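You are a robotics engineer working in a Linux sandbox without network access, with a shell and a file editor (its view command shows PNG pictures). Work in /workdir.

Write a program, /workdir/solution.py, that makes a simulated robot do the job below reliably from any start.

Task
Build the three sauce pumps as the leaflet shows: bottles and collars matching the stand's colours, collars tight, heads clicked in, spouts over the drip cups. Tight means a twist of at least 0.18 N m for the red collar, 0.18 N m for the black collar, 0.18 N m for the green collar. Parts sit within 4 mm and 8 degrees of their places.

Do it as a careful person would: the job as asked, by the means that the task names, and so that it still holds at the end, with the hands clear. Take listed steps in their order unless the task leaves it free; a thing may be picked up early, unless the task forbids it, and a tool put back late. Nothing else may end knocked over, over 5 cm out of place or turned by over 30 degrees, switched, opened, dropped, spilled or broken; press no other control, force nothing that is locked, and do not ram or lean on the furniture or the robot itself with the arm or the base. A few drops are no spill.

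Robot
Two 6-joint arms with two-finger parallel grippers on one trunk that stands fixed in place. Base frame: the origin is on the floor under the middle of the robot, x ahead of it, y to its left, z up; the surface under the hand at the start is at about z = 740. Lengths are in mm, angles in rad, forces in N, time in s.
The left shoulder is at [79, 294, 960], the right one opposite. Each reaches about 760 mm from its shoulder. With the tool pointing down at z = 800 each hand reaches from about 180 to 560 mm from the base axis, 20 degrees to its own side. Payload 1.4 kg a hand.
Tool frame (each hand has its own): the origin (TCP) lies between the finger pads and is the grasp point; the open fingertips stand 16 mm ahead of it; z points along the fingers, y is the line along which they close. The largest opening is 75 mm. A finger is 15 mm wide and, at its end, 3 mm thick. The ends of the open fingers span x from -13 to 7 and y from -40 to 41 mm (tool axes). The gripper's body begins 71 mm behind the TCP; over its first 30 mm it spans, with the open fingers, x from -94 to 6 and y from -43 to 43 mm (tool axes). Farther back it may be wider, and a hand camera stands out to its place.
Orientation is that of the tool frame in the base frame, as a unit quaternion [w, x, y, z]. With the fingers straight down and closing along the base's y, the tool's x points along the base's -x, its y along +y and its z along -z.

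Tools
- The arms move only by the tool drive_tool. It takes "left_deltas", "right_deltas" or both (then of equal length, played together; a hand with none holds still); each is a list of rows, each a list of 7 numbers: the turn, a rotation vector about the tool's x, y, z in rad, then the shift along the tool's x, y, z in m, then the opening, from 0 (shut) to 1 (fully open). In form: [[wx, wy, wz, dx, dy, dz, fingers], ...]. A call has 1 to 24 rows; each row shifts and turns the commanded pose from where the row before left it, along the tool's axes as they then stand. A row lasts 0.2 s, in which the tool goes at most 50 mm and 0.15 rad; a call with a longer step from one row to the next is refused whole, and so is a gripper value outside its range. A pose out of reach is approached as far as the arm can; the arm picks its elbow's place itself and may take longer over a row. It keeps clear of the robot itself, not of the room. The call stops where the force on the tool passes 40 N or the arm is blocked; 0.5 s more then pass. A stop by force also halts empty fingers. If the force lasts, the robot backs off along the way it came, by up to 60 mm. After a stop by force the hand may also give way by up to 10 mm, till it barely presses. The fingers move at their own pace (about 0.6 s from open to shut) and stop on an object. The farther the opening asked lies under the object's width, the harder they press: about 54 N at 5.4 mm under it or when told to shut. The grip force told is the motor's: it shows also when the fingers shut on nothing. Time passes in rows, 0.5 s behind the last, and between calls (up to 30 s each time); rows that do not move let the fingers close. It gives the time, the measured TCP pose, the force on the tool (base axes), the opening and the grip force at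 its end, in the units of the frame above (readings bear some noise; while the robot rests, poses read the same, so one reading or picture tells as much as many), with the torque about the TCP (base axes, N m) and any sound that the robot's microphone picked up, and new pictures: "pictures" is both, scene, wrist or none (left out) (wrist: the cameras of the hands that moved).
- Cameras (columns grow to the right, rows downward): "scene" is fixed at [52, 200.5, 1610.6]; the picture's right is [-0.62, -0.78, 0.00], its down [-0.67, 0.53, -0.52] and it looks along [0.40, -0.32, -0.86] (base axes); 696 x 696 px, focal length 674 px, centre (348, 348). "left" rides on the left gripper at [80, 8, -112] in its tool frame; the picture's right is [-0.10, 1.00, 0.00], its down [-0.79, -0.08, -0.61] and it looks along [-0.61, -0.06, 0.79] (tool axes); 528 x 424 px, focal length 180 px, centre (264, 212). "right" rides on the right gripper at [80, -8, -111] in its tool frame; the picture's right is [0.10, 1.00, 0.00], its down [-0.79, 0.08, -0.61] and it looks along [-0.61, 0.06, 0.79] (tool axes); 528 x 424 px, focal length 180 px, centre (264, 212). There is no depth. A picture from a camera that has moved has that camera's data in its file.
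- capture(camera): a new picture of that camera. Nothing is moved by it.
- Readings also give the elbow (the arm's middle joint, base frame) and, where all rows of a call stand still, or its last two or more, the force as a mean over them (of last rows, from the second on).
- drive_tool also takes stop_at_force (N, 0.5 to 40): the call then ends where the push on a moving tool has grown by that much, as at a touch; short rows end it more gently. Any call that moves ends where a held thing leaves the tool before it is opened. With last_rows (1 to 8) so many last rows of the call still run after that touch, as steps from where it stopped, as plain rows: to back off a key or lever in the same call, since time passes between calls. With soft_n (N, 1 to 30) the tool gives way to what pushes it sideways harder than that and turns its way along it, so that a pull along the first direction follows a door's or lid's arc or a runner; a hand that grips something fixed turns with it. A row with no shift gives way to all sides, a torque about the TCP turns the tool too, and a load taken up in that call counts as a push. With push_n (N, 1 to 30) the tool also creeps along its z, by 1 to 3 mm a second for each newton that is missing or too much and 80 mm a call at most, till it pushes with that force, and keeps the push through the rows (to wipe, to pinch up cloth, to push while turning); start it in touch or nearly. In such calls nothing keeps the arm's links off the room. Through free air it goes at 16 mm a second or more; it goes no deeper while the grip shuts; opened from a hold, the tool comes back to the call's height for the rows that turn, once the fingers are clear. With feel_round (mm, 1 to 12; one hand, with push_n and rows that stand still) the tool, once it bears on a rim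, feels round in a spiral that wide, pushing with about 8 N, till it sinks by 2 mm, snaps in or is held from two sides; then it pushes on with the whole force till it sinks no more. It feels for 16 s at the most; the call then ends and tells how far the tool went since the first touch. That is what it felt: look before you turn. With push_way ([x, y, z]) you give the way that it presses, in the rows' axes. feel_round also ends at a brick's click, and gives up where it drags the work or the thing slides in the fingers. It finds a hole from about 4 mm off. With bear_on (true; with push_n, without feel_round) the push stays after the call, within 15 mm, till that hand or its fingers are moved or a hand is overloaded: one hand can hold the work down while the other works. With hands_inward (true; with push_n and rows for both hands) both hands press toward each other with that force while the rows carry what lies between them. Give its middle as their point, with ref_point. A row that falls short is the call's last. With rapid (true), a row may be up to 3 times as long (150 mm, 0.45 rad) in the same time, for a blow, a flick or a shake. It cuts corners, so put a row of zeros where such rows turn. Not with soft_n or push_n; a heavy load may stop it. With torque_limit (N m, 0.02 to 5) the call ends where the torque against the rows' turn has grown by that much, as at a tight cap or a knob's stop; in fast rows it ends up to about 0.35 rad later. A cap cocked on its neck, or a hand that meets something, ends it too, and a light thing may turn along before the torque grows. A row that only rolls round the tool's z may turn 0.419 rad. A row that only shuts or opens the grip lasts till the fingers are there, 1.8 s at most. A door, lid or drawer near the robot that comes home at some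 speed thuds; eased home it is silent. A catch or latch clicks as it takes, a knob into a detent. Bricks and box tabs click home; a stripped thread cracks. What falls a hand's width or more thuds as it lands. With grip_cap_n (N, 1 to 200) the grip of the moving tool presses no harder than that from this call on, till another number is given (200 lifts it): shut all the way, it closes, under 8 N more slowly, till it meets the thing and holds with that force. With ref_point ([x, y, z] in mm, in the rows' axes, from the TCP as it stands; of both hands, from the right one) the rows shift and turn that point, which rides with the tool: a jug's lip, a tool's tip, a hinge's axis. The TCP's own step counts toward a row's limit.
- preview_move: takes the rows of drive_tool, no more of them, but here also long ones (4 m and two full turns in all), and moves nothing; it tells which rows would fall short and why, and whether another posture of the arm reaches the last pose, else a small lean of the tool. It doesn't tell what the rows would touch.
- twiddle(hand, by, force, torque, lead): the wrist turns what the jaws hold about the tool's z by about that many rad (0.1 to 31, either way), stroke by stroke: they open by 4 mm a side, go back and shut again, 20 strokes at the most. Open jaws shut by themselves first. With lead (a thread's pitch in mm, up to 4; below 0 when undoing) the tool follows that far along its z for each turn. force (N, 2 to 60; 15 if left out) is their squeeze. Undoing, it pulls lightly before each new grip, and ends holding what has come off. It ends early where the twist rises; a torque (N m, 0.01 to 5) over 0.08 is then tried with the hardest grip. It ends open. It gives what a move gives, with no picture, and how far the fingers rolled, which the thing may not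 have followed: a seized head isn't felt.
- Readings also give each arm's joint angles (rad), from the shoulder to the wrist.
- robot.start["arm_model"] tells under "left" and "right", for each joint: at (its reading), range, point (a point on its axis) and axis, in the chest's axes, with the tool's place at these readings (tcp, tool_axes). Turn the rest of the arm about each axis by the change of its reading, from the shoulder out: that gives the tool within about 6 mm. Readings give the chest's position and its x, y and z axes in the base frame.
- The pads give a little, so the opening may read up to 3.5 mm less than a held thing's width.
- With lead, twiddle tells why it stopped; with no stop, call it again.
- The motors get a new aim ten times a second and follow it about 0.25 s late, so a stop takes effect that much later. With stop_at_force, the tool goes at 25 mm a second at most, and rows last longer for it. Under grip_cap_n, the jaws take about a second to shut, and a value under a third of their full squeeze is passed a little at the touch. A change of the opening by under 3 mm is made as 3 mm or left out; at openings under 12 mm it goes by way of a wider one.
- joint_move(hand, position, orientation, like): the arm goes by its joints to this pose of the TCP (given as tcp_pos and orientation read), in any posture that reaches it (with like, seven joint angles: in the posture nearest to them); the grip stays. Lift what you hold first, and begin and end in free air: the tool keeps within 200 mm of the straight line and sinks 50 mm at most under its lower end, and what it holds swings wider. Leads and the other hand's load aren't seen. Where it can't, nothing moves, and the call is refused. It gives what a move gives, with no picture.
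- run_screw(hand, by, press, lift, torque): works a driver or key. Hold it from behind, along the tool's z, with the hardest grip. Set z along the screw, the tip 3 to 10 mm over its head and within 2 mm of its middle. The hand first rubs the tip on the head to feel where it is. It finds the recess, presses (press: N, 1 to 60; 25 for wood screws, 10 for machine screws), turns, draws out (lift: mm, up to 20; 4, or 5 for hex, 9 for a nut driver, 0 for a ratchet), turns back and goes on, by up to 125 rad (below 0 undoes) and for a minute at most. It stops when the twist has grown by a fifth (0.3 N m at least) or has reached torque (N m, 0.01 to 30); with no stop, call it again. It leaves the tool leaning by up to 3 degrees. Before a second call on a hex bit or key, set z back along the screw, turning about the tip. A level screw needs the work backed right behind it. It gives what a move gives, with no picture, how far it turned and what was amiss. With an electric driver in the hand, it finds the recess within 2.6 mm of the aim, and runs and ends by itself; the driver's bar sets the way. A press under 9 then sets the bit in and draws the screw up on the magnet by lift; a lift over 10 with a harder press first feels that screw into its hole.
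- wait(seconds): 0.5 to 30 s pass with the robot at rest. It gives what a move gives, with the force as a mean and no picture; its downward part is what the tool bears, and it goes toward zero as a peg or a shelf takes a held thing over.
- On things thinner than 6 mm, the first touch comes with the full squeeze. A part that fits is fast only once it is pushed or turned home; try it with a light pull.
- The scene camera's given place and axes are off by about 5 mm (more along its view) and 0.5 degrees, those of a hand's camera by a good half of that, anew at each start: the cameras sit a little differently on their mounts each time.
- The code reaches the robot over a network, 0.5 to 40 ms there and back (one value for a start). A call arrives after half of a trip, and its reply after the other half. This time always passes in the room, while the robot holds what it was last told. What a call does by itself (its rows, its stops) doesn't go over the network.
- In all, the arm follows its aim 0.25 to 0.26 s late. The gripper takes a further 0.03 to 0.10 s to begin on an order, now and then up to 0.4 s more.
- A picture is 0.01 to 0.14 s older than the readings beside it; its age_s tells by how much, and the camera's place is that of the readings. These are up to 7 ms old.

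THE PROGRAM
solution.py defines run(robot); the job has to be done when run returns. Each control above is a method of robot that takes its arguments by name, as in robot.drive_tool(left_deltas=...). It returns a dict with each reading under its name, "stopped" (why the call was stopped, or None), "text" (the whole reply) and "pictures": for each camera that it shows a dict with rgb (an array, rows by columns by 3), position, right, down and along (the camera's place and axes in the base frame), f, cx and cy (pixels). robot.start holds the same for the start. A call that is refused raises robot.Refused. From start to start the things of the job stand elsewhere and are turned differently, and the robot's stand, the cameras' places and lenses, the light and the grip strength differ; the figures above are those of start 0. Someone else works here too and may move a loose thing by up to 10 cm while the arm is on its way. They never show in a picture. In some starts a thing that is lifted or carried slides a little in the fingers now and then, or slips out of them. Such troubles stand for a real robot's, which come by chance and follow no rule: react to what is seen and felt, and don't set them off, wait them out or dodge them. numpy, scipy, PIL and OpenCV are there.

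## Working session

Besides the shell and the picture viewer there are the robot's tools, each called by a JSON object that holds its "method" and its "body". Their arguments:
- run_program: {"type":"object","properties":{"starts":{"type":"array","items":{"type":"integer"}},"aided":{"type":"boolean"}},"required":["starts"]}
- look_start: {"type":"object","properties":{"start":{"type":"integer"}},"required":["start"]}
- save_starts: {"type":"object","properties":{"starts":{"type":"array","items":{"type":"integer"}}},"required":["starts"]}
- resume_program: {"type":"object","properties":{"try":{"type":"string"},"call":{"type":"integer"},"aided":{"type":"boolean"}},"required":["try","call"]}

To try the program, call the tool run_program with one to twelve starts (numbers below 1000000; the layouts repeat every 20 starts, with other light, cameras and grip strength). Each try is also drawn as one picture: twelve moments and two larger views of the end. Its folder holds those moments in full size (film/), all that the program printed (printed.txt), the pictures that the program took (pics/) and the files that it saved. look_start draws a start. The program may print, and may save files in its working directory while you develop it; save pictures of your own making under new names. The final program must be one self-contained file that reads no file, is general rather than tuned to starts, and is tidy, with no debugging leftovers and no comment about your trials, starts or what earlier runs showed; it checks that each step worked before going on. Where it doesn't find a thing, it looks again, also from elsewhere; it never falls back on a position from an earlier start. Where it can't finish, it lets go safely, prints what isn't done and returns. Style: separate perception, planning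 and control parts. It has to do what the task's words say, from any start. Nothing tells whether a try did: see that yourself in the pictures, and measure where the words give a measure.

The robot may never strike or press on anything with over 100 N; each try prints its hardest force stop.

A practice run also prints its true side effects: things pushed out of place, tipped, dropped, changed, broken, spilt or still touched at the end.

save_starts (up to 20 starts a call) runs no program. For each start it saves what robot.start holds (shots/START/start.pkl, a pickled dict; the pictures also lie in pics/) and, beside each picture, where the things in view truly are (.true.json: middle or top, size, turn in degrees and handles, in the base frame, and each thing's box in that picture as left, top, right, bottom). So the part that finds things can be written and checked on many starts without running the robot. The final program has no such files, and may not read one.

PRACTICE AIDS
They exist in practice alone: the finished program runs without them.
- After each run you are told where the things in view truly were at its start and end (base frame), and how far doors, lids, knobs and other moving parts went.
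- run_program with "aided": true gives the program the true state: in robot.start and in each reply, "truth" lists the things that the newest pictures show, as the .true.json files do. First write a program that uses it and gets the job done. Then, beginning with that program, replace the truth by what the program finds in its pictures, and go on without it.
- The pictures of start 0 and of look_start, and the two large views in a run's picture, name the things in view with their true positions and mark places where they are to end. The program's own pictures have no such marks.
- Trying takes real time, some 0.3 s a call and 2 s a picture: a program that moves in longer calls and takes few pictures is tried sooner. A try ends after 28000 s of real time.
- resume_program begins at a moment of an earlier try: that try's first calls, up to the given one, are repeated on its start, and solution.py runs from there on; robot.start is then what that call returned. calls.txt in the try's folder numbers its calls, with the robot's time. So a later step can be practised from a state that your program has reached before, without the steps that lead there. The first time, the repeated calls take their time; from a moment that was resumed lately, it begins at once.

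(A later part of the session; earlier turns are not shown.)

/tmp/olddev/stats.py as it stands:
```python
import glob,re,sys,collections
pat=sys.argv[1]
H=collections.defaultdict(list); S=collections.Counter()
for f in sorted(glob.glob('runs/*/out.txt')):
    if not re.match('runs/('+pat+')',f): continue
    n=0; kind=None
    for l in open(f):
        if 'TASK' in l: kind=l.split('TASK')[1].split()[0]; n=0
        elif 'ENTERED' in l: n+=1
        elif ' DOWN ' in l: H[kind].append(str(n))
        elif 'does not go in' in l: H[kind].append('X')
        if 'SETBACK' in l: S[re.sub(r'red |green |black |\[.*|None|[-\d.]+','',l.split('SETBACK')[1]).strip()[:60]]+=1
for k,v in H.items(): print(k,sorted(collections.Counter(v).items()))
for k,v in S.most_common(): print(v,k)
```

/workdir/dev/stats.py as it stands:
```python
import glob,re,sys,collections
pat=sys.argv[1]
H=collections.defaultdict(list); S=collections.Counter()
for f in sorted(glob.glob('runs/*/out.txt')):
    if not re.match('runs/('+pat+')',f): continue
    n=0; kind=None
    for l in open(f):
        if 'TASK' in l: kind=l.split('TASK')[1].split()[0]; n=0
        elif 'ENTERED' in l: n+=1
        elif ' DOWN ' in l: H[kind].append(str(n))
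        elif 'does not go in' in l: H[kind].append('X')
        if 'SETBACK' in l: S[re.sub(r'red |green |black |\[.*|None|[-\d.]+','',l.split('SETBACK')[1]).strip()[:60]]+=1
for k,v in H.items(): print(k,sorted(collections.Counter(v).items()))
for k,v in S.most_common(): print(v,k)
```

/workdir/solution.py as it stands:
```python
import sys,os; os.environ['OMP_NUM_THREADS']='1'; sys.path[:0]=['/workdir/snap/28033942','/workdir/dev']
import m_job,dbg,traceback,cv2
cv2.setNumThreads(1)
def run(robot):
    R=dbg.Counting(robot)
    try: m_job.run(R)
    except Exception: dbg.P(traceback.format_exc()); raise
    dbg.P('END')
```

```bash
cd /workdir; wc -l src/*; ls runs | tail -20
```

```text
      0 src/__pycache__
    294 src/a_geometry.py
    325 src/b_models.py
    208 src/c_kinematics.py
    323 src/d_vision.py
    130 src/e_world.py
    388 src/f_detect.py
    254 src/f_track.py
    240 src/g_paths.py
    488 src/h_grasps.py
    144 src/i_plans.py
    184 src/j_control.py
    144 src/k_looking.py
    355 src/l_skills.py
    210 src/m_job.py
   3687 total
047_start146
047_start149
047_start150
047_start152
047_start153
047_start154
047_start155
047_start157
048_start160
048_start163
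048_start164
048_start166
048_start167
048_start168
048_start171
048_start174
048_start175
048_start176
048_start177
048_start178wc: src/__pycache__: Is a directory
```

```bash
cd /workdir; python dev/stats.py 048
```

```text
drip [('1', 37)]
bottle [('1', 34), ('3', 1), ('4', 1), ('X', 1)]
tube [('1', 35), ('2', 1)]
collar [('1', 25), ('2', 10), ('3', 1)]
spring [('1', 31), ('2', 3), ('3', 1), ('5', 1), ('X', 3)]
head [('1', 28), ('2', 7), ('6', 1)]
6 the head is not clicked in with its spout over the cup
4 the tube is not where it was
3 the bottle is not where it was
3 the spring does not go in
2 out of reach
2 the head is not where it was
2 no way for the tube
2 no tube is to be seen
1 the bottle does not go in
1 no way for the head
1 no tube can be taken
1 the drip cup does not sit right
1 the drip cup is not where it was
1 the tube has left the hand
1 the spring does not sit right
```

```bash
cd /workdir
python dev/mk.py dev; cat solution.py; cat dev/mk.py
```

```text
import sys,os; os.environ['OMP_NUM_THREADS']='1'; sys.path[:0]=['/workdir/snap/28041836','/workdir/dev']
import m_job,dbg,traceback,cv2
cv2.setNumThreads(1)
def run(robot):
    R=dbg.Counting(robot)
    try: m_job.run(R)
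    except Exception: dbg.P(traceback.format_exc()); raise
    dbg.P('END')
"""mk.py dev            -> solution.py = one file with debug lines (snapshot of src)
mk.py resume RUN CALL -> the same, starting from a checkpoint
mk.py final          -> the self-contained program"""
import sys,glob,re
mode=sys.argv[1]; out=[]
for k,f in enumerate(sorted(glob.glob('/workdir/src/*.py'))):
    t=open(f).read()
    if k: t=re.sub(r'^from \w+ import \*\n','',t,count=1)
    if mode=='final': t=''.join(l for l in t.splitlines(True) if not l.rstrip().endswith('#dbg'))
    out.append(t.strip('\n')+'\n')
if mode=='final': text='\n\n'.join(out)
else:
    import os,shutil,time
    d=f"/workdir/snap/{time.strftime('%d%H%M%S')}"; os.makedirs(d); [shutil.copy(f,d) for f in glob.glob('/workdir/src/*.py')]
    text=f"import sys,os; os.environ['OMP_NUM_THREADS']='1'; sys.path[:0]=['{d}','/workdir/dev']\nimport m_job,dbg,traceback,cv2\ncv2.setNumThreads(1)\n"
    body="m_job.run(R)" if mode=='dev' else f"dbg.restore('/workdir/runs/{sys.argv[2]}/cp/{sys.argv[3]}.pkl',R).{sys.argv[4] if len(sys.argv)>4 else 'complete()'}"
    text+=f"def run(robot):\n    R=dbg.Counting(robot)\n    try: {body}\n    except Exception: dbg.P(traceback.format_exc()); raise\n    dbg.P('END')\n"
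open(sys.argv[2] if mode=='final' and len(sys.argv)>2 else '/workdir/solution.py','w').write(text)
```

{"method": "run_program", "body": {"starts": [181,182,185,189,190,192,193,199,197,188,180,183], "aided": true}}

```text
start 181: the program ran to its end; ended at 1201 s after 929 calls; force stops 0; side effects: none; picture: runs/049_start181/film.png
truly, at the start (base frame, mm): red bottle middle [535.0, 75.0, 802.0], turned 86.0 degrees; pump tube middle [370.0, -384.0, 762.0], turned -108.0 degrees; spring middle [342.0, -336.0, 768.0], turned 150.0 degrees; drip cup middle [324.0, 85.0, 758.0], turned 168.0 degrees; black bottle middle [600.0, -8.0, 802.0], turned -99.0 degrees; pump tube middle [573.0, -496.0, 762.0], turned -45.0 degrees; spring middle [343.0, -435.0, 768.0], turned 5.0 degrees; drip cup middle [491.0, -67.0, 760.0], turned -12.0 degrees; green bottle middle [624.0, 89.0, 802.0], turned 156.0 degrees; pump tube middle [642.0, -593.0, 762.0], turned -14.0 degrees; spring middle [521.0, -594.0, 768.0], turned -123.0 degrees; drip cup middle [321.0, -38.0, 757.0], turned -165.0 degrees; red collar middle [339.0, -211.0, 758.0], turned 50.0 degrees; pump head middle [421.0, -440.0, 773.0], turned -90.0 degrees; black collar middle [471.0, 8.0, 758.0], turned 105.0 degrees; pump head middle [421.0, -495.0, 773.0], turned -90.0 degrees
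truly, at the end (base frame, mm): red bottle middle [546.0, -159.0, 810.0], turned 90.0 degrees; pump tube middle [546.0, -159.0, 828.0], turned 47.0 degrees; drip cup middle [480.0, -320.0, 768.0], turned -55.0 degrees; black bottle middle [546.0, -239.0, 810.0], turned -90.0 degrees; pump tube middle [545.0, -239.0, 828.0], turned 141.0 degrees; drip cup middle [480.0, -160.0, 768.0], turned -4.0 degrees; green bottle middle [546.0, -320.0, 810.0], turned 90.0 degrees; pump tube middle [546.0, -320.0, 828.0], turned 93.0 degrees; drip cup middle [479.0, -240.0, 768.0], turned -11.0 degrees; red collar middle [546.0, -160.0, 858.0], turned -7.0 degrees; pump head middle [516.0, -239.0, 897.0], turned -89.0 degrees; black collar middle [546.0, -239.0, 858.0], turned 99.0 degrees; pump head middle [517.0, -321.0, 897.0], turned -89.0 degrees; green collar middle [546.0, -320.0, 858.0], turned 2.0 degrees; pump head middle [517.0, -158.0, 897.0], turned -92.0 degrees; red t-shirt middle [492.0, 252.0, 784.0], its own corners (two of the hem, then the upper outer ends) [[501.0, 158.0, 743.0], [473.0, 263.0, 742.0], [621.0, 172.0, 752.0], [433.0, 183.0, 741.0]], the middle of its top edge [525.0, 363.0, 745.0], 12% lying open
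All three pumps are built.

start 182: the program ran to its end; ended at 1296 s after 1048 calls; force stops 0; side effects: none; picture: runs/049_start182/film.png
truly, at the start (base frame, mm): red bottle middle [466.0, 60.0, 802.0], turned 14.0 degrees; pump tube middle [524.0, -357.0, 761.0], turned 112.0 degrees; spring middle [481.0, -297.0, 768.0], turned -173.0 degrees; drip cup middle [275.0, -116.0, 758.0], turned -102.0 degrees; black bottle middle [579.0, -11.0, 802.0], turned 94.0 degrees; pump tube middle [312.0, -391.0, 762.0], turned 28.0 degrees; spring middle [565.0, -246.0, 768.0], turned -33.0 degrees; drip cup middle [295.0, -22.0, 760.0], turned -147.0 degrees; green bottle middle [547.0, 108.0, 802.0], turned 175.0 degrees; pump tube middle [565.0, -450.0, 816.0], turned -90.0 degrees; spring middle [368.0, -535.0, 758.0], turned 135.0 degrees; drip cup middle [263.0, 63.0, 755.0], turned 157.0 degrees; red collar middle [380.0, 40.0, 758.0], turned -90.0 degrees; pump head middle [400.0, -330.0, 760.0], turned -96.0 degrees; black collar middle [317.0, 164.0, 758.0], turned 12.0 degrees; pump head middle [316.0, -237.0, 760.0], turned 91.0 degrees
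truly, at the end (base frame, mm): red bottle middle [496.0, -59.0, 810.0], turned 0.0 degrees; pump tube middle [495.0, -220.0, 828.0], turned 178.0 degrees; drip cup middle [429.0, -140.0, 768.0], turned -6.0 degrees; black bottle middle [495.0, -140.0, 810.0], turned 91.0 degrees; pump tube middle [496.0, -59.0, 828.0], turned 158.0 degrees; spring middle [496.0, -220.0, 882.0], turned -40.0 degrees; drip cup middle [429.0, -60.0, 768.0], turned 28.0 degrees; green bottle middle [495.0, -220.0, 810.0], turned 89.0 degrees; pump tube middle [495.0, -140.0, 828.0], turned -179.0 degrees; drip cup middle [429.0, -220.0, 768.0], turned -103.0 degrees; red collar middle [496.0, -59.0, 858.0], turned -146.0 degrees; pump head middle [466.0, -141.0, 897.0], turned -89.0 degrees; black collar middle [495.0, -140.0, 858.0], turned 149.0 degrees; pump head middle [466.0, -58.0, 897.0], turned -91.0 degrees; green collar middle [495.0, -220.0, 858.0], turned 134.0 degrees; pump head middle [466.0, -219.0, 897.0], turned -92.0 degrees
All three pumps are built.

start 185: the program ran to its end; ended at 1372 s after 1085 calls; force stops 0; side effects: none; picture: runs/049_start185/film.png
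truly, at the start (base frame, mm): red bottle middle [443.0, 9.0, 802.0], turned -75.0 degrees; pump tube middle [574.0, -320.0, 762.0], turned 28.0 degrees; spring middle [363.0, -357.0, 768.0], turned -47.0 degrees; drip cup middle [255.0, -173.0, 750.0], turned -115.0 degrees; black bottle middle [576.0, -58.0, 802.0], turned 159.0 degrees; pump tube middle [475.0, -465.0, 761.0], turned -29.0 degrees; spring middle [578.0, -270.0, 768.0], turned 110.0 degrees; drip cup middle [308.0, 79.0, 760.0], turned 65.0 degrees; green bottle middle [569.0, 91.0, 802.0], turned 21.0 degrees; pump tube middle [478.0, -540.0, 762.0], turned 99.0 degrees; spring middle [427.0, -584.0, 768.0], turned 82.0 degrees; drip cup middle [303.0, 2.0, 760.0], turned -2.0 degrees; red collar middle [424.0, -64.0, 758.0], turned -17.0 degrees; pump head middle [366.0, -423.0, 760.0], turned 32.0 degrees; black collar middle [331.0, -152.0, 758.0], turned 35.0 degrees; pump head middle [297.0, -514.0, 755.0], turned -133.0 degrees
truly, at the end (base frame, mm): red bottle middle [495.0, -159.0, 810.0], turned -90.0 degrees; pump tube middle [496.0, -159.0, 828.0], turned 52.0 degrees; spring middle [496.0, -159.0, 882.0], turned 153.0 degrees; drip cup middle [429.0, -320.0, 768.0], turned -74.0 degrees; black bottle middle [495.0, -240.0, 810.0], turned 90.0 degrees; pump tube middle [495.0, -241.0, 828.0], turned 149.0 degrees; drip cup middle [429.0, -160.0, 768.0], turned -138.0 degrees; green bottle middle [495.0, -319.0, 810.0], turned 0.0 degrees; pump tube middle [495.0, -320.0, 828.0], turned 121.0 degrees; spring middle [496.0, -241.0, 882.0], turned -31.0 degrees; drip cup middle [429.0, -240.0, 768.0], turned -79.0 degrees; red collar middle [495.0, -159.0, 858.0], turned 138.0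 degrees; pump head middle [466.0, -240.0, 897.0], turned -91.0 degrees; black collar middle [495.0, -240.0, 858.0], turned 35.0 degrees; pump head middle [466.0, -159.0, 897.0], turned -90.0 degrees; green collar middle [495.0, -319.0, 858.0], turned 152.0 degrees
All three pumps are built.

start 189: the program ran to its end; ended at 1517 s after 1211 calls; force stops 0; side effects: none; picture: runs/049_start189/film.png
truly, at the start (base frame, mm): red bottle middle [309.0, 218.0, 802.0], turned -170.0 degrees; pump tube middle [607.0, -148.0, 755.0], turned 167.0 degrees; spring middle [494.0, -359.0, 768.0], turned -141.0 degrees; drip cup middle [581.0, -3.0, 760.0], turned -76.0 degrees; black bottle middle [468.0, 224.0, 802.0], turned -26.0 degrees; pump tube middle [513.0, -260.0, 765.0], turned 15.0 degrees; spring middle [289.0, -380.0, 768.0], turned 172.0 degrees; drip cup middle [519.0, 102.0, 760.0], turned -113.0 degrees; green bottle middle [554.0, 252.0, 802.0], turned 13.0 degrees; pump tube middle [601.0, -375.0, 755.0], turned 45.0 degrees; spring middle [493.0, -475.0, 758.0], turned -55.0 degrees; drip cup middle [323.0, -53.0, 760.0], turned -131.0 degrees; red collar middle [446.0, 120.0, 758.0], turned -152.0 degrees; pump head middle [341.0, -349.0, 760.0], turned 64.0 degrees; black collar middle [312.0, 137.0, 758.0], turned -36.0 degrees; pump head middle [312.0, -170.0, 759.0], turned -177.0 degrees
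truly, at the end (base frame, mm): red bottle middle [495.0, -9.0, 810.0], turned -90.0 degrees; pump tube middle [496.0, -89.0, 828.0], turned 180.0 degrees; spring middle [497.0, -90.0, 882.0], turned -115.0 degrees; drip cup middle [429.0, -10.0, 768.0], turned -91.0 degrees; black bottle middle [496.0, -89.0, 810.0], turned -90.0 degrees; pump tube middle [496.0, -10.0, 828.0], turned 33.0 degrees; spring middle [496.0, -9.0, 882.0], turned 177.0 degrees; drip cup middle [429.0, -90.0, 768.0], turned -98.0 degrees; green bottle middle [496.0, -169.0, 810.0], turned 0.0 degrees; pump tube middle [495.0, -170.0, 828.0], turned 134.0 degrees; spring middle [496.0, -170.0, 882.0], turned -10.0 degrees; drip cup middle [429.0, -170.0, 768.0], turned -97.0 degrees; red collar middle [495.0, -9.0, 858.0], turned -6.0 degrees; pump head middle [467.0, -9.0, 897.0], turned -91.0 degrees; black collar middle [496.0, -89.0, 858.0], turned 115.0 degrees; pump head middle [467.0, -89.0, 897.0], turned -91.0 degrees
All three pumps are built.

start 190: the program ran to its end; ended at 1252 s after 925 calls; force stops 0; side effects: none; picture: runs/049_start190/film.png
truly, at the start (base frame, mm): red bottle middle [465.0, 10.0, 802.0], turned -90.0 degrees; pump tube middle [422.0, -411.0, 761.0], turned -151.0 degrees; spring middle [446.0, -509.0, 768.0], turned 54.0 degrees; drip cup middle [265.0, -204.0, 755.0], turned 175.0 degrees; black bottle middle [566.0, -15.0, 802.0], turned -85.0 degrees; pump tube middle [609.0, -315.0, 758.0], turned 20.0 degrees; spring middle [364.0, -375.0, 768.0], turned -82.0 degrees; drip cup middle [582.0, -212.0, 760.0], turned 161.0 degrees; green bottle middle [638.0, 79.0, 792.0], turned -32.0 degrees; pump tube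 middle [599.0, -579.0, 758.0], turned -164.0 degrees; spring middle [506.0, -618.0, 758.0], turned 105.0 degrees; drip cup middle [272.0, -52.0, 757.0], turned -138.0 degrees; red collar middle [493.0, -55.0, 758.0], turned 180.0 degrees; pump head middle [313.0, -312.0, 760.0], turned -112.0 degrees; black collar middle [349.0, 106.0, 758.0], turned -90.0 degrees; pump head middle [339.0, -449.0, 760.0], turned -65.0 degrees
truly, at the end (base frame, mm): red bottle middle [496.0, -160.0, 810.0], turned -90.0 degrees; pump tube middle [496.0, -160.0, 828.0], turned 26.0 degrees; drip cup middle [429.0, -320.0, 768.0], turned 4.0 degrees; black bottle middle [496.0, -241.0, 810.0], turned -90.0 degrees; pump tube middle [495.0, -241.0, 828.0], turned -32.0 degrees; spring middle [496.0, -160.0, 882.0], turned -153.0 degrees; drip cup middle [429.0, -160.0, 768.0], turned 149.0 degrees; green bottle middle [496.0, -320.0, 810.0], turned -90.0 degrees; pump tube middle [497.0, -319.0, 828.0], turned -152.0 degrees; drip cup middle [429.0, -240.0, 768.0], turned -50.0 degrees; red collar middle [496.0, -160.0, 858.0], turned 141.0 degrees; pump head middle [466.0, -240.0, 897.0], turned -90.0 degrees; black collar middle [496.0, -241.0, 858.0], turned -126.0 degrees; pump head middle [468.0, -319.0, 897.0], turned -90.0 degrees; green collar middle [496.0, -320.0, 858.0], turned 20.0 degrees; pump head middle [466.0, -159.0, 897.0], turned -91.0 degrees
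All three pumps are built.

start 192: the program ran to its end; ended at 1376 s after 1100 calls; force stops 0; side effects: none; picture: runs/049_start192/film.png
truly, at the start (base frame, mm): red bottle middle [517.0, 65.0, 802.0], turned 2.0 degrees; pump tube middle [384.0, -270.0, 762.0], turned 169.0 degrees; spring middle [412.0, -367.0, 768.0], turned 125.0 degrees; drip cup middle [635.0, 56.0, 760.0], turned -117.0 degrees; black bottle middle [635.0, -68.0, 802.0], turned -98.0 degrees; pump tube middle [634.0, -228.0, 760.0], turned -54.0 degrees; spring middle [455.0, -321.0, 768.0], turned -36.0 degrees; drip cup middle [365.0, -2.0, 760.0], turned -90.0 degrees; green bottle middle [626.0, 147.0, 802.0], turned 57.0 degrees; pump tube middle [615.0, -450.0, 816.0], turned -90.0 degrees; spring middle [554.0, -484.0, 768.0], turned -61.0 degrees; drip cup middle [317.0, 145.0, 756.0], turned -29.0 degrees; red collar middle [419.0, 85.0, 758.0], turned -157.0 degrees; pump head middle [568.0, -400.0, 760.0], turned -87.0 degrees; black collar middle [305.0, 7.0, 748.0], turned -104.0 degrees; pump head middle [345.0, -355.0, 755.0], turned -140.0 degrees
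truly, at the end (base frame, mm): red bottle middle [546.0, -59.0, 810.0], turned -1.0 degrees; pump tube middle [547.0, -139.0, 828.0], turned 52.0 degrees; spring middle [547.0, -59.0, 882.0], turned 4.0 degrees; drip cup middle [480.0, -60.0, 768.0], turned 142.0 degrees; black bottle middle [546.0, -139.0, 810.0], turned -90.0 degrees; pump tube middle [546.0, -60.0, 828.0], turned -4.0 degrees; spring middle [547.0, -139.0, 882.0], turned 124.0 degrees; drip cup middle [479.0, -140.0, 768.0], turned 80.0 degrees; green bottle middle [547.0, -221.0, 810.0], turned 0.0 degrees; pump tube middle [546.0, -220.0, 828.0], turned -68.0 degrees; spring middle [547.0, -220.0, 882.0], turned -175.0 degrees; drip cup middle [480.0, -220.0, 768.0], turned 116.0 degrees; red collar middle [546.0, -59.0, 858.0], turned -145.0 degrees; pump head middle [517.0, -59.0, 897.0], turned -90.0 degrees; black collar middle [546.0, -139.0, 858.0], turned -20.0 degrees; pump head middle [517.0, -220.0, 897.0], turned -91.0 degrees
All three pumps are built.

start 193: the program ran to its end; ended at 1309 s after 1008 calls; force stops 0; side effects: none; picture: runs/049_start193/film.png
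truly, at the start (base frame, mm): red bottle middle [607.0, -10.0, 802.0], turned -97.0 degrees; pump tube middle [640.0, -204.0, 758.0], turned -34.0 degrees; spring middle [408.0, -286.0, 768.0], turned 145.0 degrees; drip cup middle [318.0, -99.0, 756.0], turned 109.0 degrees; black bottle middle [667.0, 137.0, 799.0], turned -129.0 degrees; pump tube middle [577.0, -435.0, 762.0], turned -125.0 degrees; spring middle [563.0, -340.0, 768.0], turned 178.0 degrees; drip cup middle [393.0, -18.0, 760.0], turned -81.0 degrees; green bottle middle [564.0, 133.0, 802.0], turned -102.0 degrees; pump tube middle [630.0, -549.0, 760.0], turned 97.0 degrees; spring middle [496.0, -590.0, 758.0], turned -15.0 degrees; drip cup middle [323.0, 159.0, 758.0], turned 71.0 degrees; red collar middle [304.0, 36.0, 748.0], turned -75.0 degrees; pump head middle [374.0, -375.0, 760.0], turned 136.0 degrees; black collar middle [478.0, 68.0, 758.0], turned -128.0 degrees; pump head middle [337.0, -219.0, 754.0], turned -154.0 degrees
truly, at the end (base frame, mm): red bottle middle [546.0, -109.0, 810.0], turned -90.0 degrees; pump tube middle [545.0, -109.0, 828.0], turned 21.0 degrees; spring middle [546.0, -108.0, 882.0], turned 165.0 degrees; drip cup middle [479.0, -190.0, 768.0], turned -110.0 degrees; black bottle middle [546.0, -189.0, 810.0], turned 180.0 degrees; pump tube middle [546.0, -190.0, 828.0], turned 156.0 degrees; drip cup middle [480.0, -110.0, 768.0], turned 92.0 degrees; green bottle middle [546.0, -270.0, 810.0], turned 180.0 degrees; pump tube middle [547.0, -270.0, 828.0], turned 82.0 degrees; spring middle [547.0, -190.0, 882.0], turned 43.0 degrees; drip cup middle [479.0, -270.0, 768.0], turned -41.0 degrees; red collar middle [546.0, -109.0, 858.0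], turned 16.0 degrees; pump head middle [518.0, -269.0, 897.0], turned -92.0 degrees; black collar middle [546.0, -189.0, 858.0], turned 17.0 degrees; pump head middle [517.0, -189.0, 897.0], turned -92.0 degrees; green collar middle [546.0, -270.0, 858.0], turned 113.0 degrees
All three pumps are built.

start 199: the program ran to its end; ended at 1228 s after 958 calls; force stops 0; side effects: none; picture: runs/049_start199/film.png
truly, at the start (base frame, mm): red bottle middle [517.0, -35.0, 802.0], turned 123.0 degrees; pump tube middle [387.0, -393.0, 762.0], turned 108.0 degrees; spring middle [576.0, -454.0, 768.0], turned 81.0 degrees; drip cup middle [365.0, -180.0, 760.0], turned -90.0 degrees; black bottle middle [537.0, 106.0, 802.0], turned 4.0 degrees; pump tube middle [499.0, -511.0, 765.0], turned 58.0 degrees; spring middle [395.0, -237.0, 768.0], turned -19.0 degrees; drip cup middle [365.0, -102.0, 760.0], turned -90.0 degrees; green bottle middle [687.0, 23.0, 796.0], turned -75.0 degrees; pump tube middle [615.0, -550.0, 816.0], turned -90.0 degrees; spring middle [578.0, -565.0, 768.0], turned 91.0 degrees; drip cup middle [303.0, -26.0, 750.0], turned -121.0 degrees; red collar middle [616.0, -66.0, 758.0], turned -155.0 degrees; pump head middle [347.0, -286.0, 754.0], turned 88.0 degrees; black collar middle [364.0, 104.0, 758.0], turned -15.0 degrees; pump head middle [428.0, -461.0, 760.0], turned 15.0 degrees
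truly, at the end (base frame, mm): red bottle middle [546.0, -159.0, 810.0], turned 90.0 degrees; pump tube middle [546.0, -159.0, 828.0], turned 48.0 degrees; drip cup middle [479.0, -160.0, 768.0], turned 42.0 degrees; black bottle middle [546.0, -240.0, 810.0], turned 0.0 degrees; pump tube middle [546.0, -321.0, 828.0], turned 159.0 degrees; spring middle [547.0, -159.0, 882.0], turned 119.0 degrees; drip cup middle [479.0, -240.0, 768.0], turned -151.0 degrees; green bottle middle [546.0, -321.0, 810.0], turned 0.0 degrees; pump tube middle [546.0, -240.0, 828.0], turned -129.0 degrees; spring middle [547.0, -321.0, 882.0], turned 16.0 degrees; drip cup middle [479.0, -320.0, 768.0], turned 98.0 degrees; red collar middle [546.0, -159.0, 858.0], turned -24.0 degrees; pump head middle [517.0, -240.0, 897.0], turned -92.0 degrees; black collar middle [546.0, -240.0, 858.0], turned -98.0 degrees; pump head middle [517.0, -159.0, 897.0], turned -91.0 degrees; green collar middle [546.0, -321.0, 858.0], turned 175.0 degrees
All three pumps are built.

start 197: the program ran to its end; ended at 2217 s after 1240 calls; force stops 0; side effects: none; picture: runs/049_start197/film.png
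truly, at the start (base frame, mm): red bottle middle [566.0, 72.0, 802.0], turned -176.0 degrees; pump tube middle [419.0, -365.0, 762.0], turned -91.0 degrees; spring middle [596.0, -402.0, 768.0], turned -120.0 degrees; drip cup middle [259.0, -77.0, 754.0], turned 32.0 degrees; black bottle middle [588.0, -58.0, 802.0], turned -100.0 degrees; pump tube middle [593.0, -164.0, 762.0], turned 145.0 degrees; spring middle [510.0, -333.0, 768.0], turned 83.0 degrees; drip cup middle [294.0, 40.0, 760.0], turned -78.0 degrees; green bottle middle [442.0, 197.0, 802.0], turned 110.0 degrees; pump tube middle [605.0, -484.0, 800.0], turned 32.0 degrees; spring middle [402.0, -531.0, 758.0], turned 85.0 degrees; drip cup middle [303.0, 117.0, 760.0], turned -141.0 degrees; red collar middle [380.0, 40.0, 758.0], turned -90.0 degrees; pump head middle [329.0, -169.0, 760.0], turned 162.0 degrees; black collar middle [380.0, 113.0, 758.0], turned -90.0 degrees; pump head middle [334.0, -290.0, 760.0], turned 140.0 degrees
truly, at the end (base frame, mm): red bottle middle [496.0, -59.0, 810.0], turned 180.0 degrees; pump tube middle [495.0, -59.0, 828.0], turned 84.0 degrees; spring middle [596.0, -402.0, 768.0], turned -120.0 degrees; drip cup middle [429.0, -220.0, 768.0], turned 164.0 degrees; black bottle middle [495.0, -141.0, 810.0], turned -89.0 degrees; pump tube middle [495.0, -141.0, 828.0], turned 37.0 degrees; spring middle [495.0, -142.0, 882.0], turned -26.0 degrees; drip cup middle [429.0, -140.0, 768.0], turned 116.0 degrees; green bottle middle [496.0, -219.0, 810.0], turned 90.0 degrees; pump tube middle [605.0, -484.0, 800.0], turned 32.0 degrees; drip cup middle [429.0, -60.0, 768.0], turned 19.0 degrees; red collar middle [496.0, -59.0, 858.0], turned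 -157.0 degrees; pump head middle [329.0, -169.0, 760.0], turned 162.0 degrees; black collar middle [495.0, -141.0, 858.0], turned -172.0 degrees; pump head middle [466.0, -59.0, 897.0], turned -91.0 degrees; green collar middle [462.0, 62.0, 758.0], turned -75.0 degrees
Not done: the tube of the green pump.
Not done: the collar of the green pump.
Not done: the spring of the green pump.
Not done: the head of the green pump.

start 188: the program ran to its end; ended at 1494 s after 1122 calls; force stops 0; side effects: none; picture: runs/049_start188/film.png
truly, at the start (base frame, mm): red bottle middle [498.0, 57.0, 802.0], turned -103.0 degrees; pump tube middle [654.0, -408.0, 755.0], turned 27.0 degrees; spring middle [668.0, -314.0, 753.0], turned 139.0 degrees; drip cup middle [365.0, -180.0, 760.0], turned -90.0 degrees; black bottle middle [601.0, -18.0, 802.0], turned 72.0 degrees; pump tube middle [664.0, -247.0, 752.0], turned -25.0 degrees; spring middle [405.0, -364.0, 768.0], turned 25.0 degrees; drip cup middle [390.0, -91.0, 760.0], turned -19.0 degrees; green bottle middle [683.0, 76.0, 792.0], turned 1.0 degrees; pump tube middle [615.0, -550.0, 816.0], turned -90.0 degrees; spring middle [551.0, -649.0, 758.0], turned 138.0 degrees; drip cup middle [325.0, -10.0, 758.0], turned -87.0 degrees; red collar middle [349.0, 55.0, 758.0], turned -10.0 degrees; pump head middle [384.0, -413.0, 760.0], turned -23.0 degrees; black collar middle [464.0, -73.0, 758.0], turned 18.0 degrees; pump head middle [392.0, -274.0, 760.0], turned 84.0 degrees
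truly, at the end (base frame, mm): red bottle middle [545.0, -159.0, 810.0], turned -180.0 degrees; pump tube middle [545.0, -240.0, 828.0], turned -1.0 degrees; spring middle [546.0, -320.0, 882.0], turned -149.0 degrees; drip cup middle [479.0, -240.0, 768.0], turned -16.0 degrees; black bottle middle [545.0, -239.0, 810.0], turned 0.0 degrees; pump tube middle [545.0, -320.0, 828.0], turned 162.0 degrees; drip cup middle [479.0, -160.0, 768.0], turned 16.0 degrees; green bottle middle [545.0, -320.0, 810.0], turned 90.0 degrees; pump tube middle [546.0, -160.0, 828.0], turned -91.0 degrees; spring middle [546.0, -239.0, 882.0], turned -148.0 degrees; drip cup middle [479.0, -320.0, 768.0], turned 115.0 degrees; red collar middle [545.0, -159.0, 858.0], turned 123.0 degrees; pump head middle [517.0, -159.0, 897.0], turned -92.0 degrees; black collar middle [545.0, -239.0, 858.0], turned -60.0 degrees; pump head middle [516.0, -239.0, 897.0], turned -91.0 degrees; green collar middle [545.0, -320.0, 858.0], turned 172.0 degrees
All three pumps are built.

start 180: the program ran to its end; ended at 1170 s after 969 calls; force stops 0; side effects: none; picture: runs/049_start180/film.png
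truly, at the start (base frame, mm): red bottle middle [504.0, 114.0, 802.0], turned 72.0 degrees; pump tube middle [582.0, -368.0, 765.0], turned 13.0 degrees; spring middle [673.0, -444.0, 758.0], turned 175.0 degrees; drip cup middle [320.0, -197.0, 756.0], turned 167.0 degrees; black bottle middle [608.0, 36.0, 802.0], turned 72.0 degrees; pump tube middle [410.0, -356.0, 762.0], turned -51.0 degrees; spring middle [672.0, -324.0, 747.0], turned -90.0 degrees; drip cup middle [469.0, 10.0, 760.0], turned 178.0 degrees; green bottle middle [610.0, 115.0, 802.0], turned -90.0 degrees; pump tube middle [615.0, -500.0, 816.0], turned -90.0 degrees; spring middle [471.0, -542.0, 768.0], turned -133.0 degrees; drip cup middle [365.0, 26.0, 760.0], turned -90.0 degrees; red collar middle [359.0, 131.0, 758.0], turned -92.0 degrees; pump head middle [377.0, -428.0, 760.0], turned -178.0 degrees; black collar middle [301.0, -17.0, 748.0], turned 26.0 degrees; pump head middle [383.0, -271.0, 760.0], turned 85.0 degrees
truly, at the end (base frame, mm): red bottle middle [547.0, -111.0, 810.0], turned 0.0 degrees; pump tube middle [547.0, -272.0, 828.0], turned 102.0 degrees; spring middle [547.0, -272.0, 882.0], turned 165.0 degrees; drip cup middle [480.0, -272.0, 768.0], turned -32.0 degrees; black bottle middle [547.0, -192.0, 810.0], turned 0.0 degrees; pump tube middle [548.0, -112.0, 828.0], turned 44.0 degrees; drip cup middle [480.0, -112.0, 768.0], turned 164.0 degrees; green bottle middle [546.0, -272.0, 810.0], turned 180.0 degrees; pump tube middle [547.0, -192.0, 828.0], turned -104.0 degrees; spring middle [548.0, -112.0, 882.0], turned 116.0 degrees; drip cup middle [480.0, -192.0, 768.0], turned 98.0 degrees; red collar middle [547.0, -111.0, 858.0], turned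 -96.0 degrees; pump head middle [517.0, -272.0, 897.0], turned -90.0 degrees; black collar middle [547.0, -192.0, 858.0], turned 80.0 degrees; pump head middle [518.0, -191.0, 897.0], turned -92.0 degrees; green collar middle [546.0, -272.0, 858.0], turned 35.0 degrees
All three pumps are built.

start 183: the program ran to its end; ended at 1992 s after 1573 calls; force stops 0; side effects: none; picture: runs/049_start183/film.png
truly, at the start (base frame, mm): red bottle middle [625.0, 155.0, 802.0], turned 170.0 degrees; pump tube middle [446.0, -323.0, 762.0], turned -45.0 degrees; spring middle [460.0, -86.0, 768.0], turned 123.0 degrees; drip cup middle [358.0, -3.0, 750.0], turned 156.0 degrees; black bottle middle [742.0, 306.0, 792.0], turned 162.0 degrees; pump tube middle [726.0, -140.0, 751.0], turned -167.0 degrees; spring middle [718.0, -286.0, 758.0], turned 101.0 degrees; drip cup middle [397.0, 79.0, 760.0], turned -151.0 degrees; green bottle middle [476.0, 309.0, 802.0], turned -175.0 degrees; pump tube middle [700.0, -349.0, 758.0], turned -147.0 degrees; spring middle [415.0, -408.0, 758.0], turned -30.0 degrees; drip cup middle [539.0, 123.0, 760.0], turned -171.0 degrees; red collar middle [366.0, 175.0, 754.0], turned 61.0 degrees; pump head middle [397.0, -146.0, 757.0], turned -124.0 degrees; black collar middle [581.0, 237.0, 758.0], turned 144.0 degrees; pump head middle [467.0, -241.0, 760.0], turned -121.0 degrees
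truly, at the end (base frame, mm): red bottle middle [599.0, 37.0, 810.0], turned 179.0 degrees; pump tube middle [599.0, 37.0, 828.0], turned 81.0 degrees; spring middle [599.0, 37.0, 882.0], turned 10.0 degrees; drip cup middle [530.0, -123.0, 768.0], turned -119.0 degrees; black bottle middle [597.0, -43.0, 810.0], turned 89.0 degrees; pump tube middle [597.0, -44.0, 828.0], turned -132.0 degrees; spring middle [597.0, -124.0, 882.0], turned -146.0 degrees; drip cup middle [531.0, -43.0, 768.0], turned -50.0 degrees; green bottle middle [596.0, -124.0, 810.0], turned 179.0 degrees; pump tube middle [596.0, -125.0, 828.0], turned 126.0 degrees; spring middle [598.0, -44.0, 882.0], turned -95.0 degrees; drip cup middle [533.0, 37.0, 768.0], turned 179.0 degrees; red collar middle [599.0, 37.0, 858.0], turned 17.0 degrees; pump head middle [570.0, 37.0, 897.0], turned -91.0 degrees; black collar middle [597.0, -43.0, 858.0], turned -98.0 degrees; pump head middle [568.0, -43.0, 897.0], turned -93.0 degrees
All three pumps are built.
```

```bash
cd /workdir; python dev/stats.py 049; cat dev/sum.sh dev/log.sh; ls runs/049_start197; dev/sum.sh 049_start197 | cut -c1-200 | head -80
```

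```text
drip [('1', 38)]
bottle [('1', 34), ('2', 1), ('3', 1), ('X', 1)]
tube [('1', 35), ('X', 1)]
collar [('1', 32), ('2', 2), ('3', 1)]
spring [('1', 29), ('2', 5), ('4', 1), ('X', 1)]
head [('1', 29), ('2', 5), ('5', 1), ('X', 3)]
8 no tube is to be seen
4 the collar is not where it was
4 the head is not clicked in with its spout over the cup
3 the tube is not where it was
3 the head does not go in
2 the drip cup does not sit right
2 the bottle is not where it was
1 the tube does not go in
1 the spring does not go in
1 the head is not where it was
1 the bottle does not go in
1 the tube has left the hand
1 the fingers have missed the head
1 the way to the head is blocked
1 the spring is not where it was
#!/bin/bash
# sum.sh RUN [pattern]
for d in /workdir/runs/$1_start*; do echo "== $(basename $d) $(tail -1 $d/out.txt | cut -c1-22) $(tail -3 $d/printed.txt | tr '\n' ' ' | cut -c1-150)"; grep -E "${2:-SETBACK|BOARD|EARLY|missing .|NOT LOC|Traceback|struck}" $d/out.txt | sed -E 's/^\[ *([0-9]+) +[0-9]+s cpu *[0-9]+\]/\1/; s/ +/ /g' | cut -c1-${3:-130}; grep -E "heard: .*(thud|crack)|stopped" $d/replies.txt | sed -E 's/(left|right) joints allow[^]]*\]//; s/push_way[^]]*\]//' | cut -c1-170; done
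#!/bin/bash
# log.sh RUN_START first last [pattern]
sed -E 's/^\[ *([0-9]+) +[0-9]+s cpu *[0-9]+\]/\1/; s/ +/ /g; s/\[ /[/g; s/ \]/]/g' /workdir/runs/$1/out.txt | awk -v a=$2 -v b=$3 '$1>=a && $1<=b' | grep -E "${4:-.}" | cut -c1-${5:-170}
calls.txt
cp
dbg
film
film.png
out.txt
pics
printed.txt
replies.txt
solution.py
== 049_start197_start*  tail: cannot open '/workdir/runs/049_start197_start*/out.txt' for reading: No such file or directory
tail: cannot open '/workdir/runs/049_start197_start*/printed.txt' for reading: No such file or directory
grep: /workdir/runs/049_start197_start*/out.txt: No such file or directory
grep: /workdir/runs/049_start197_start*/replies.txt: No such file or directory
```

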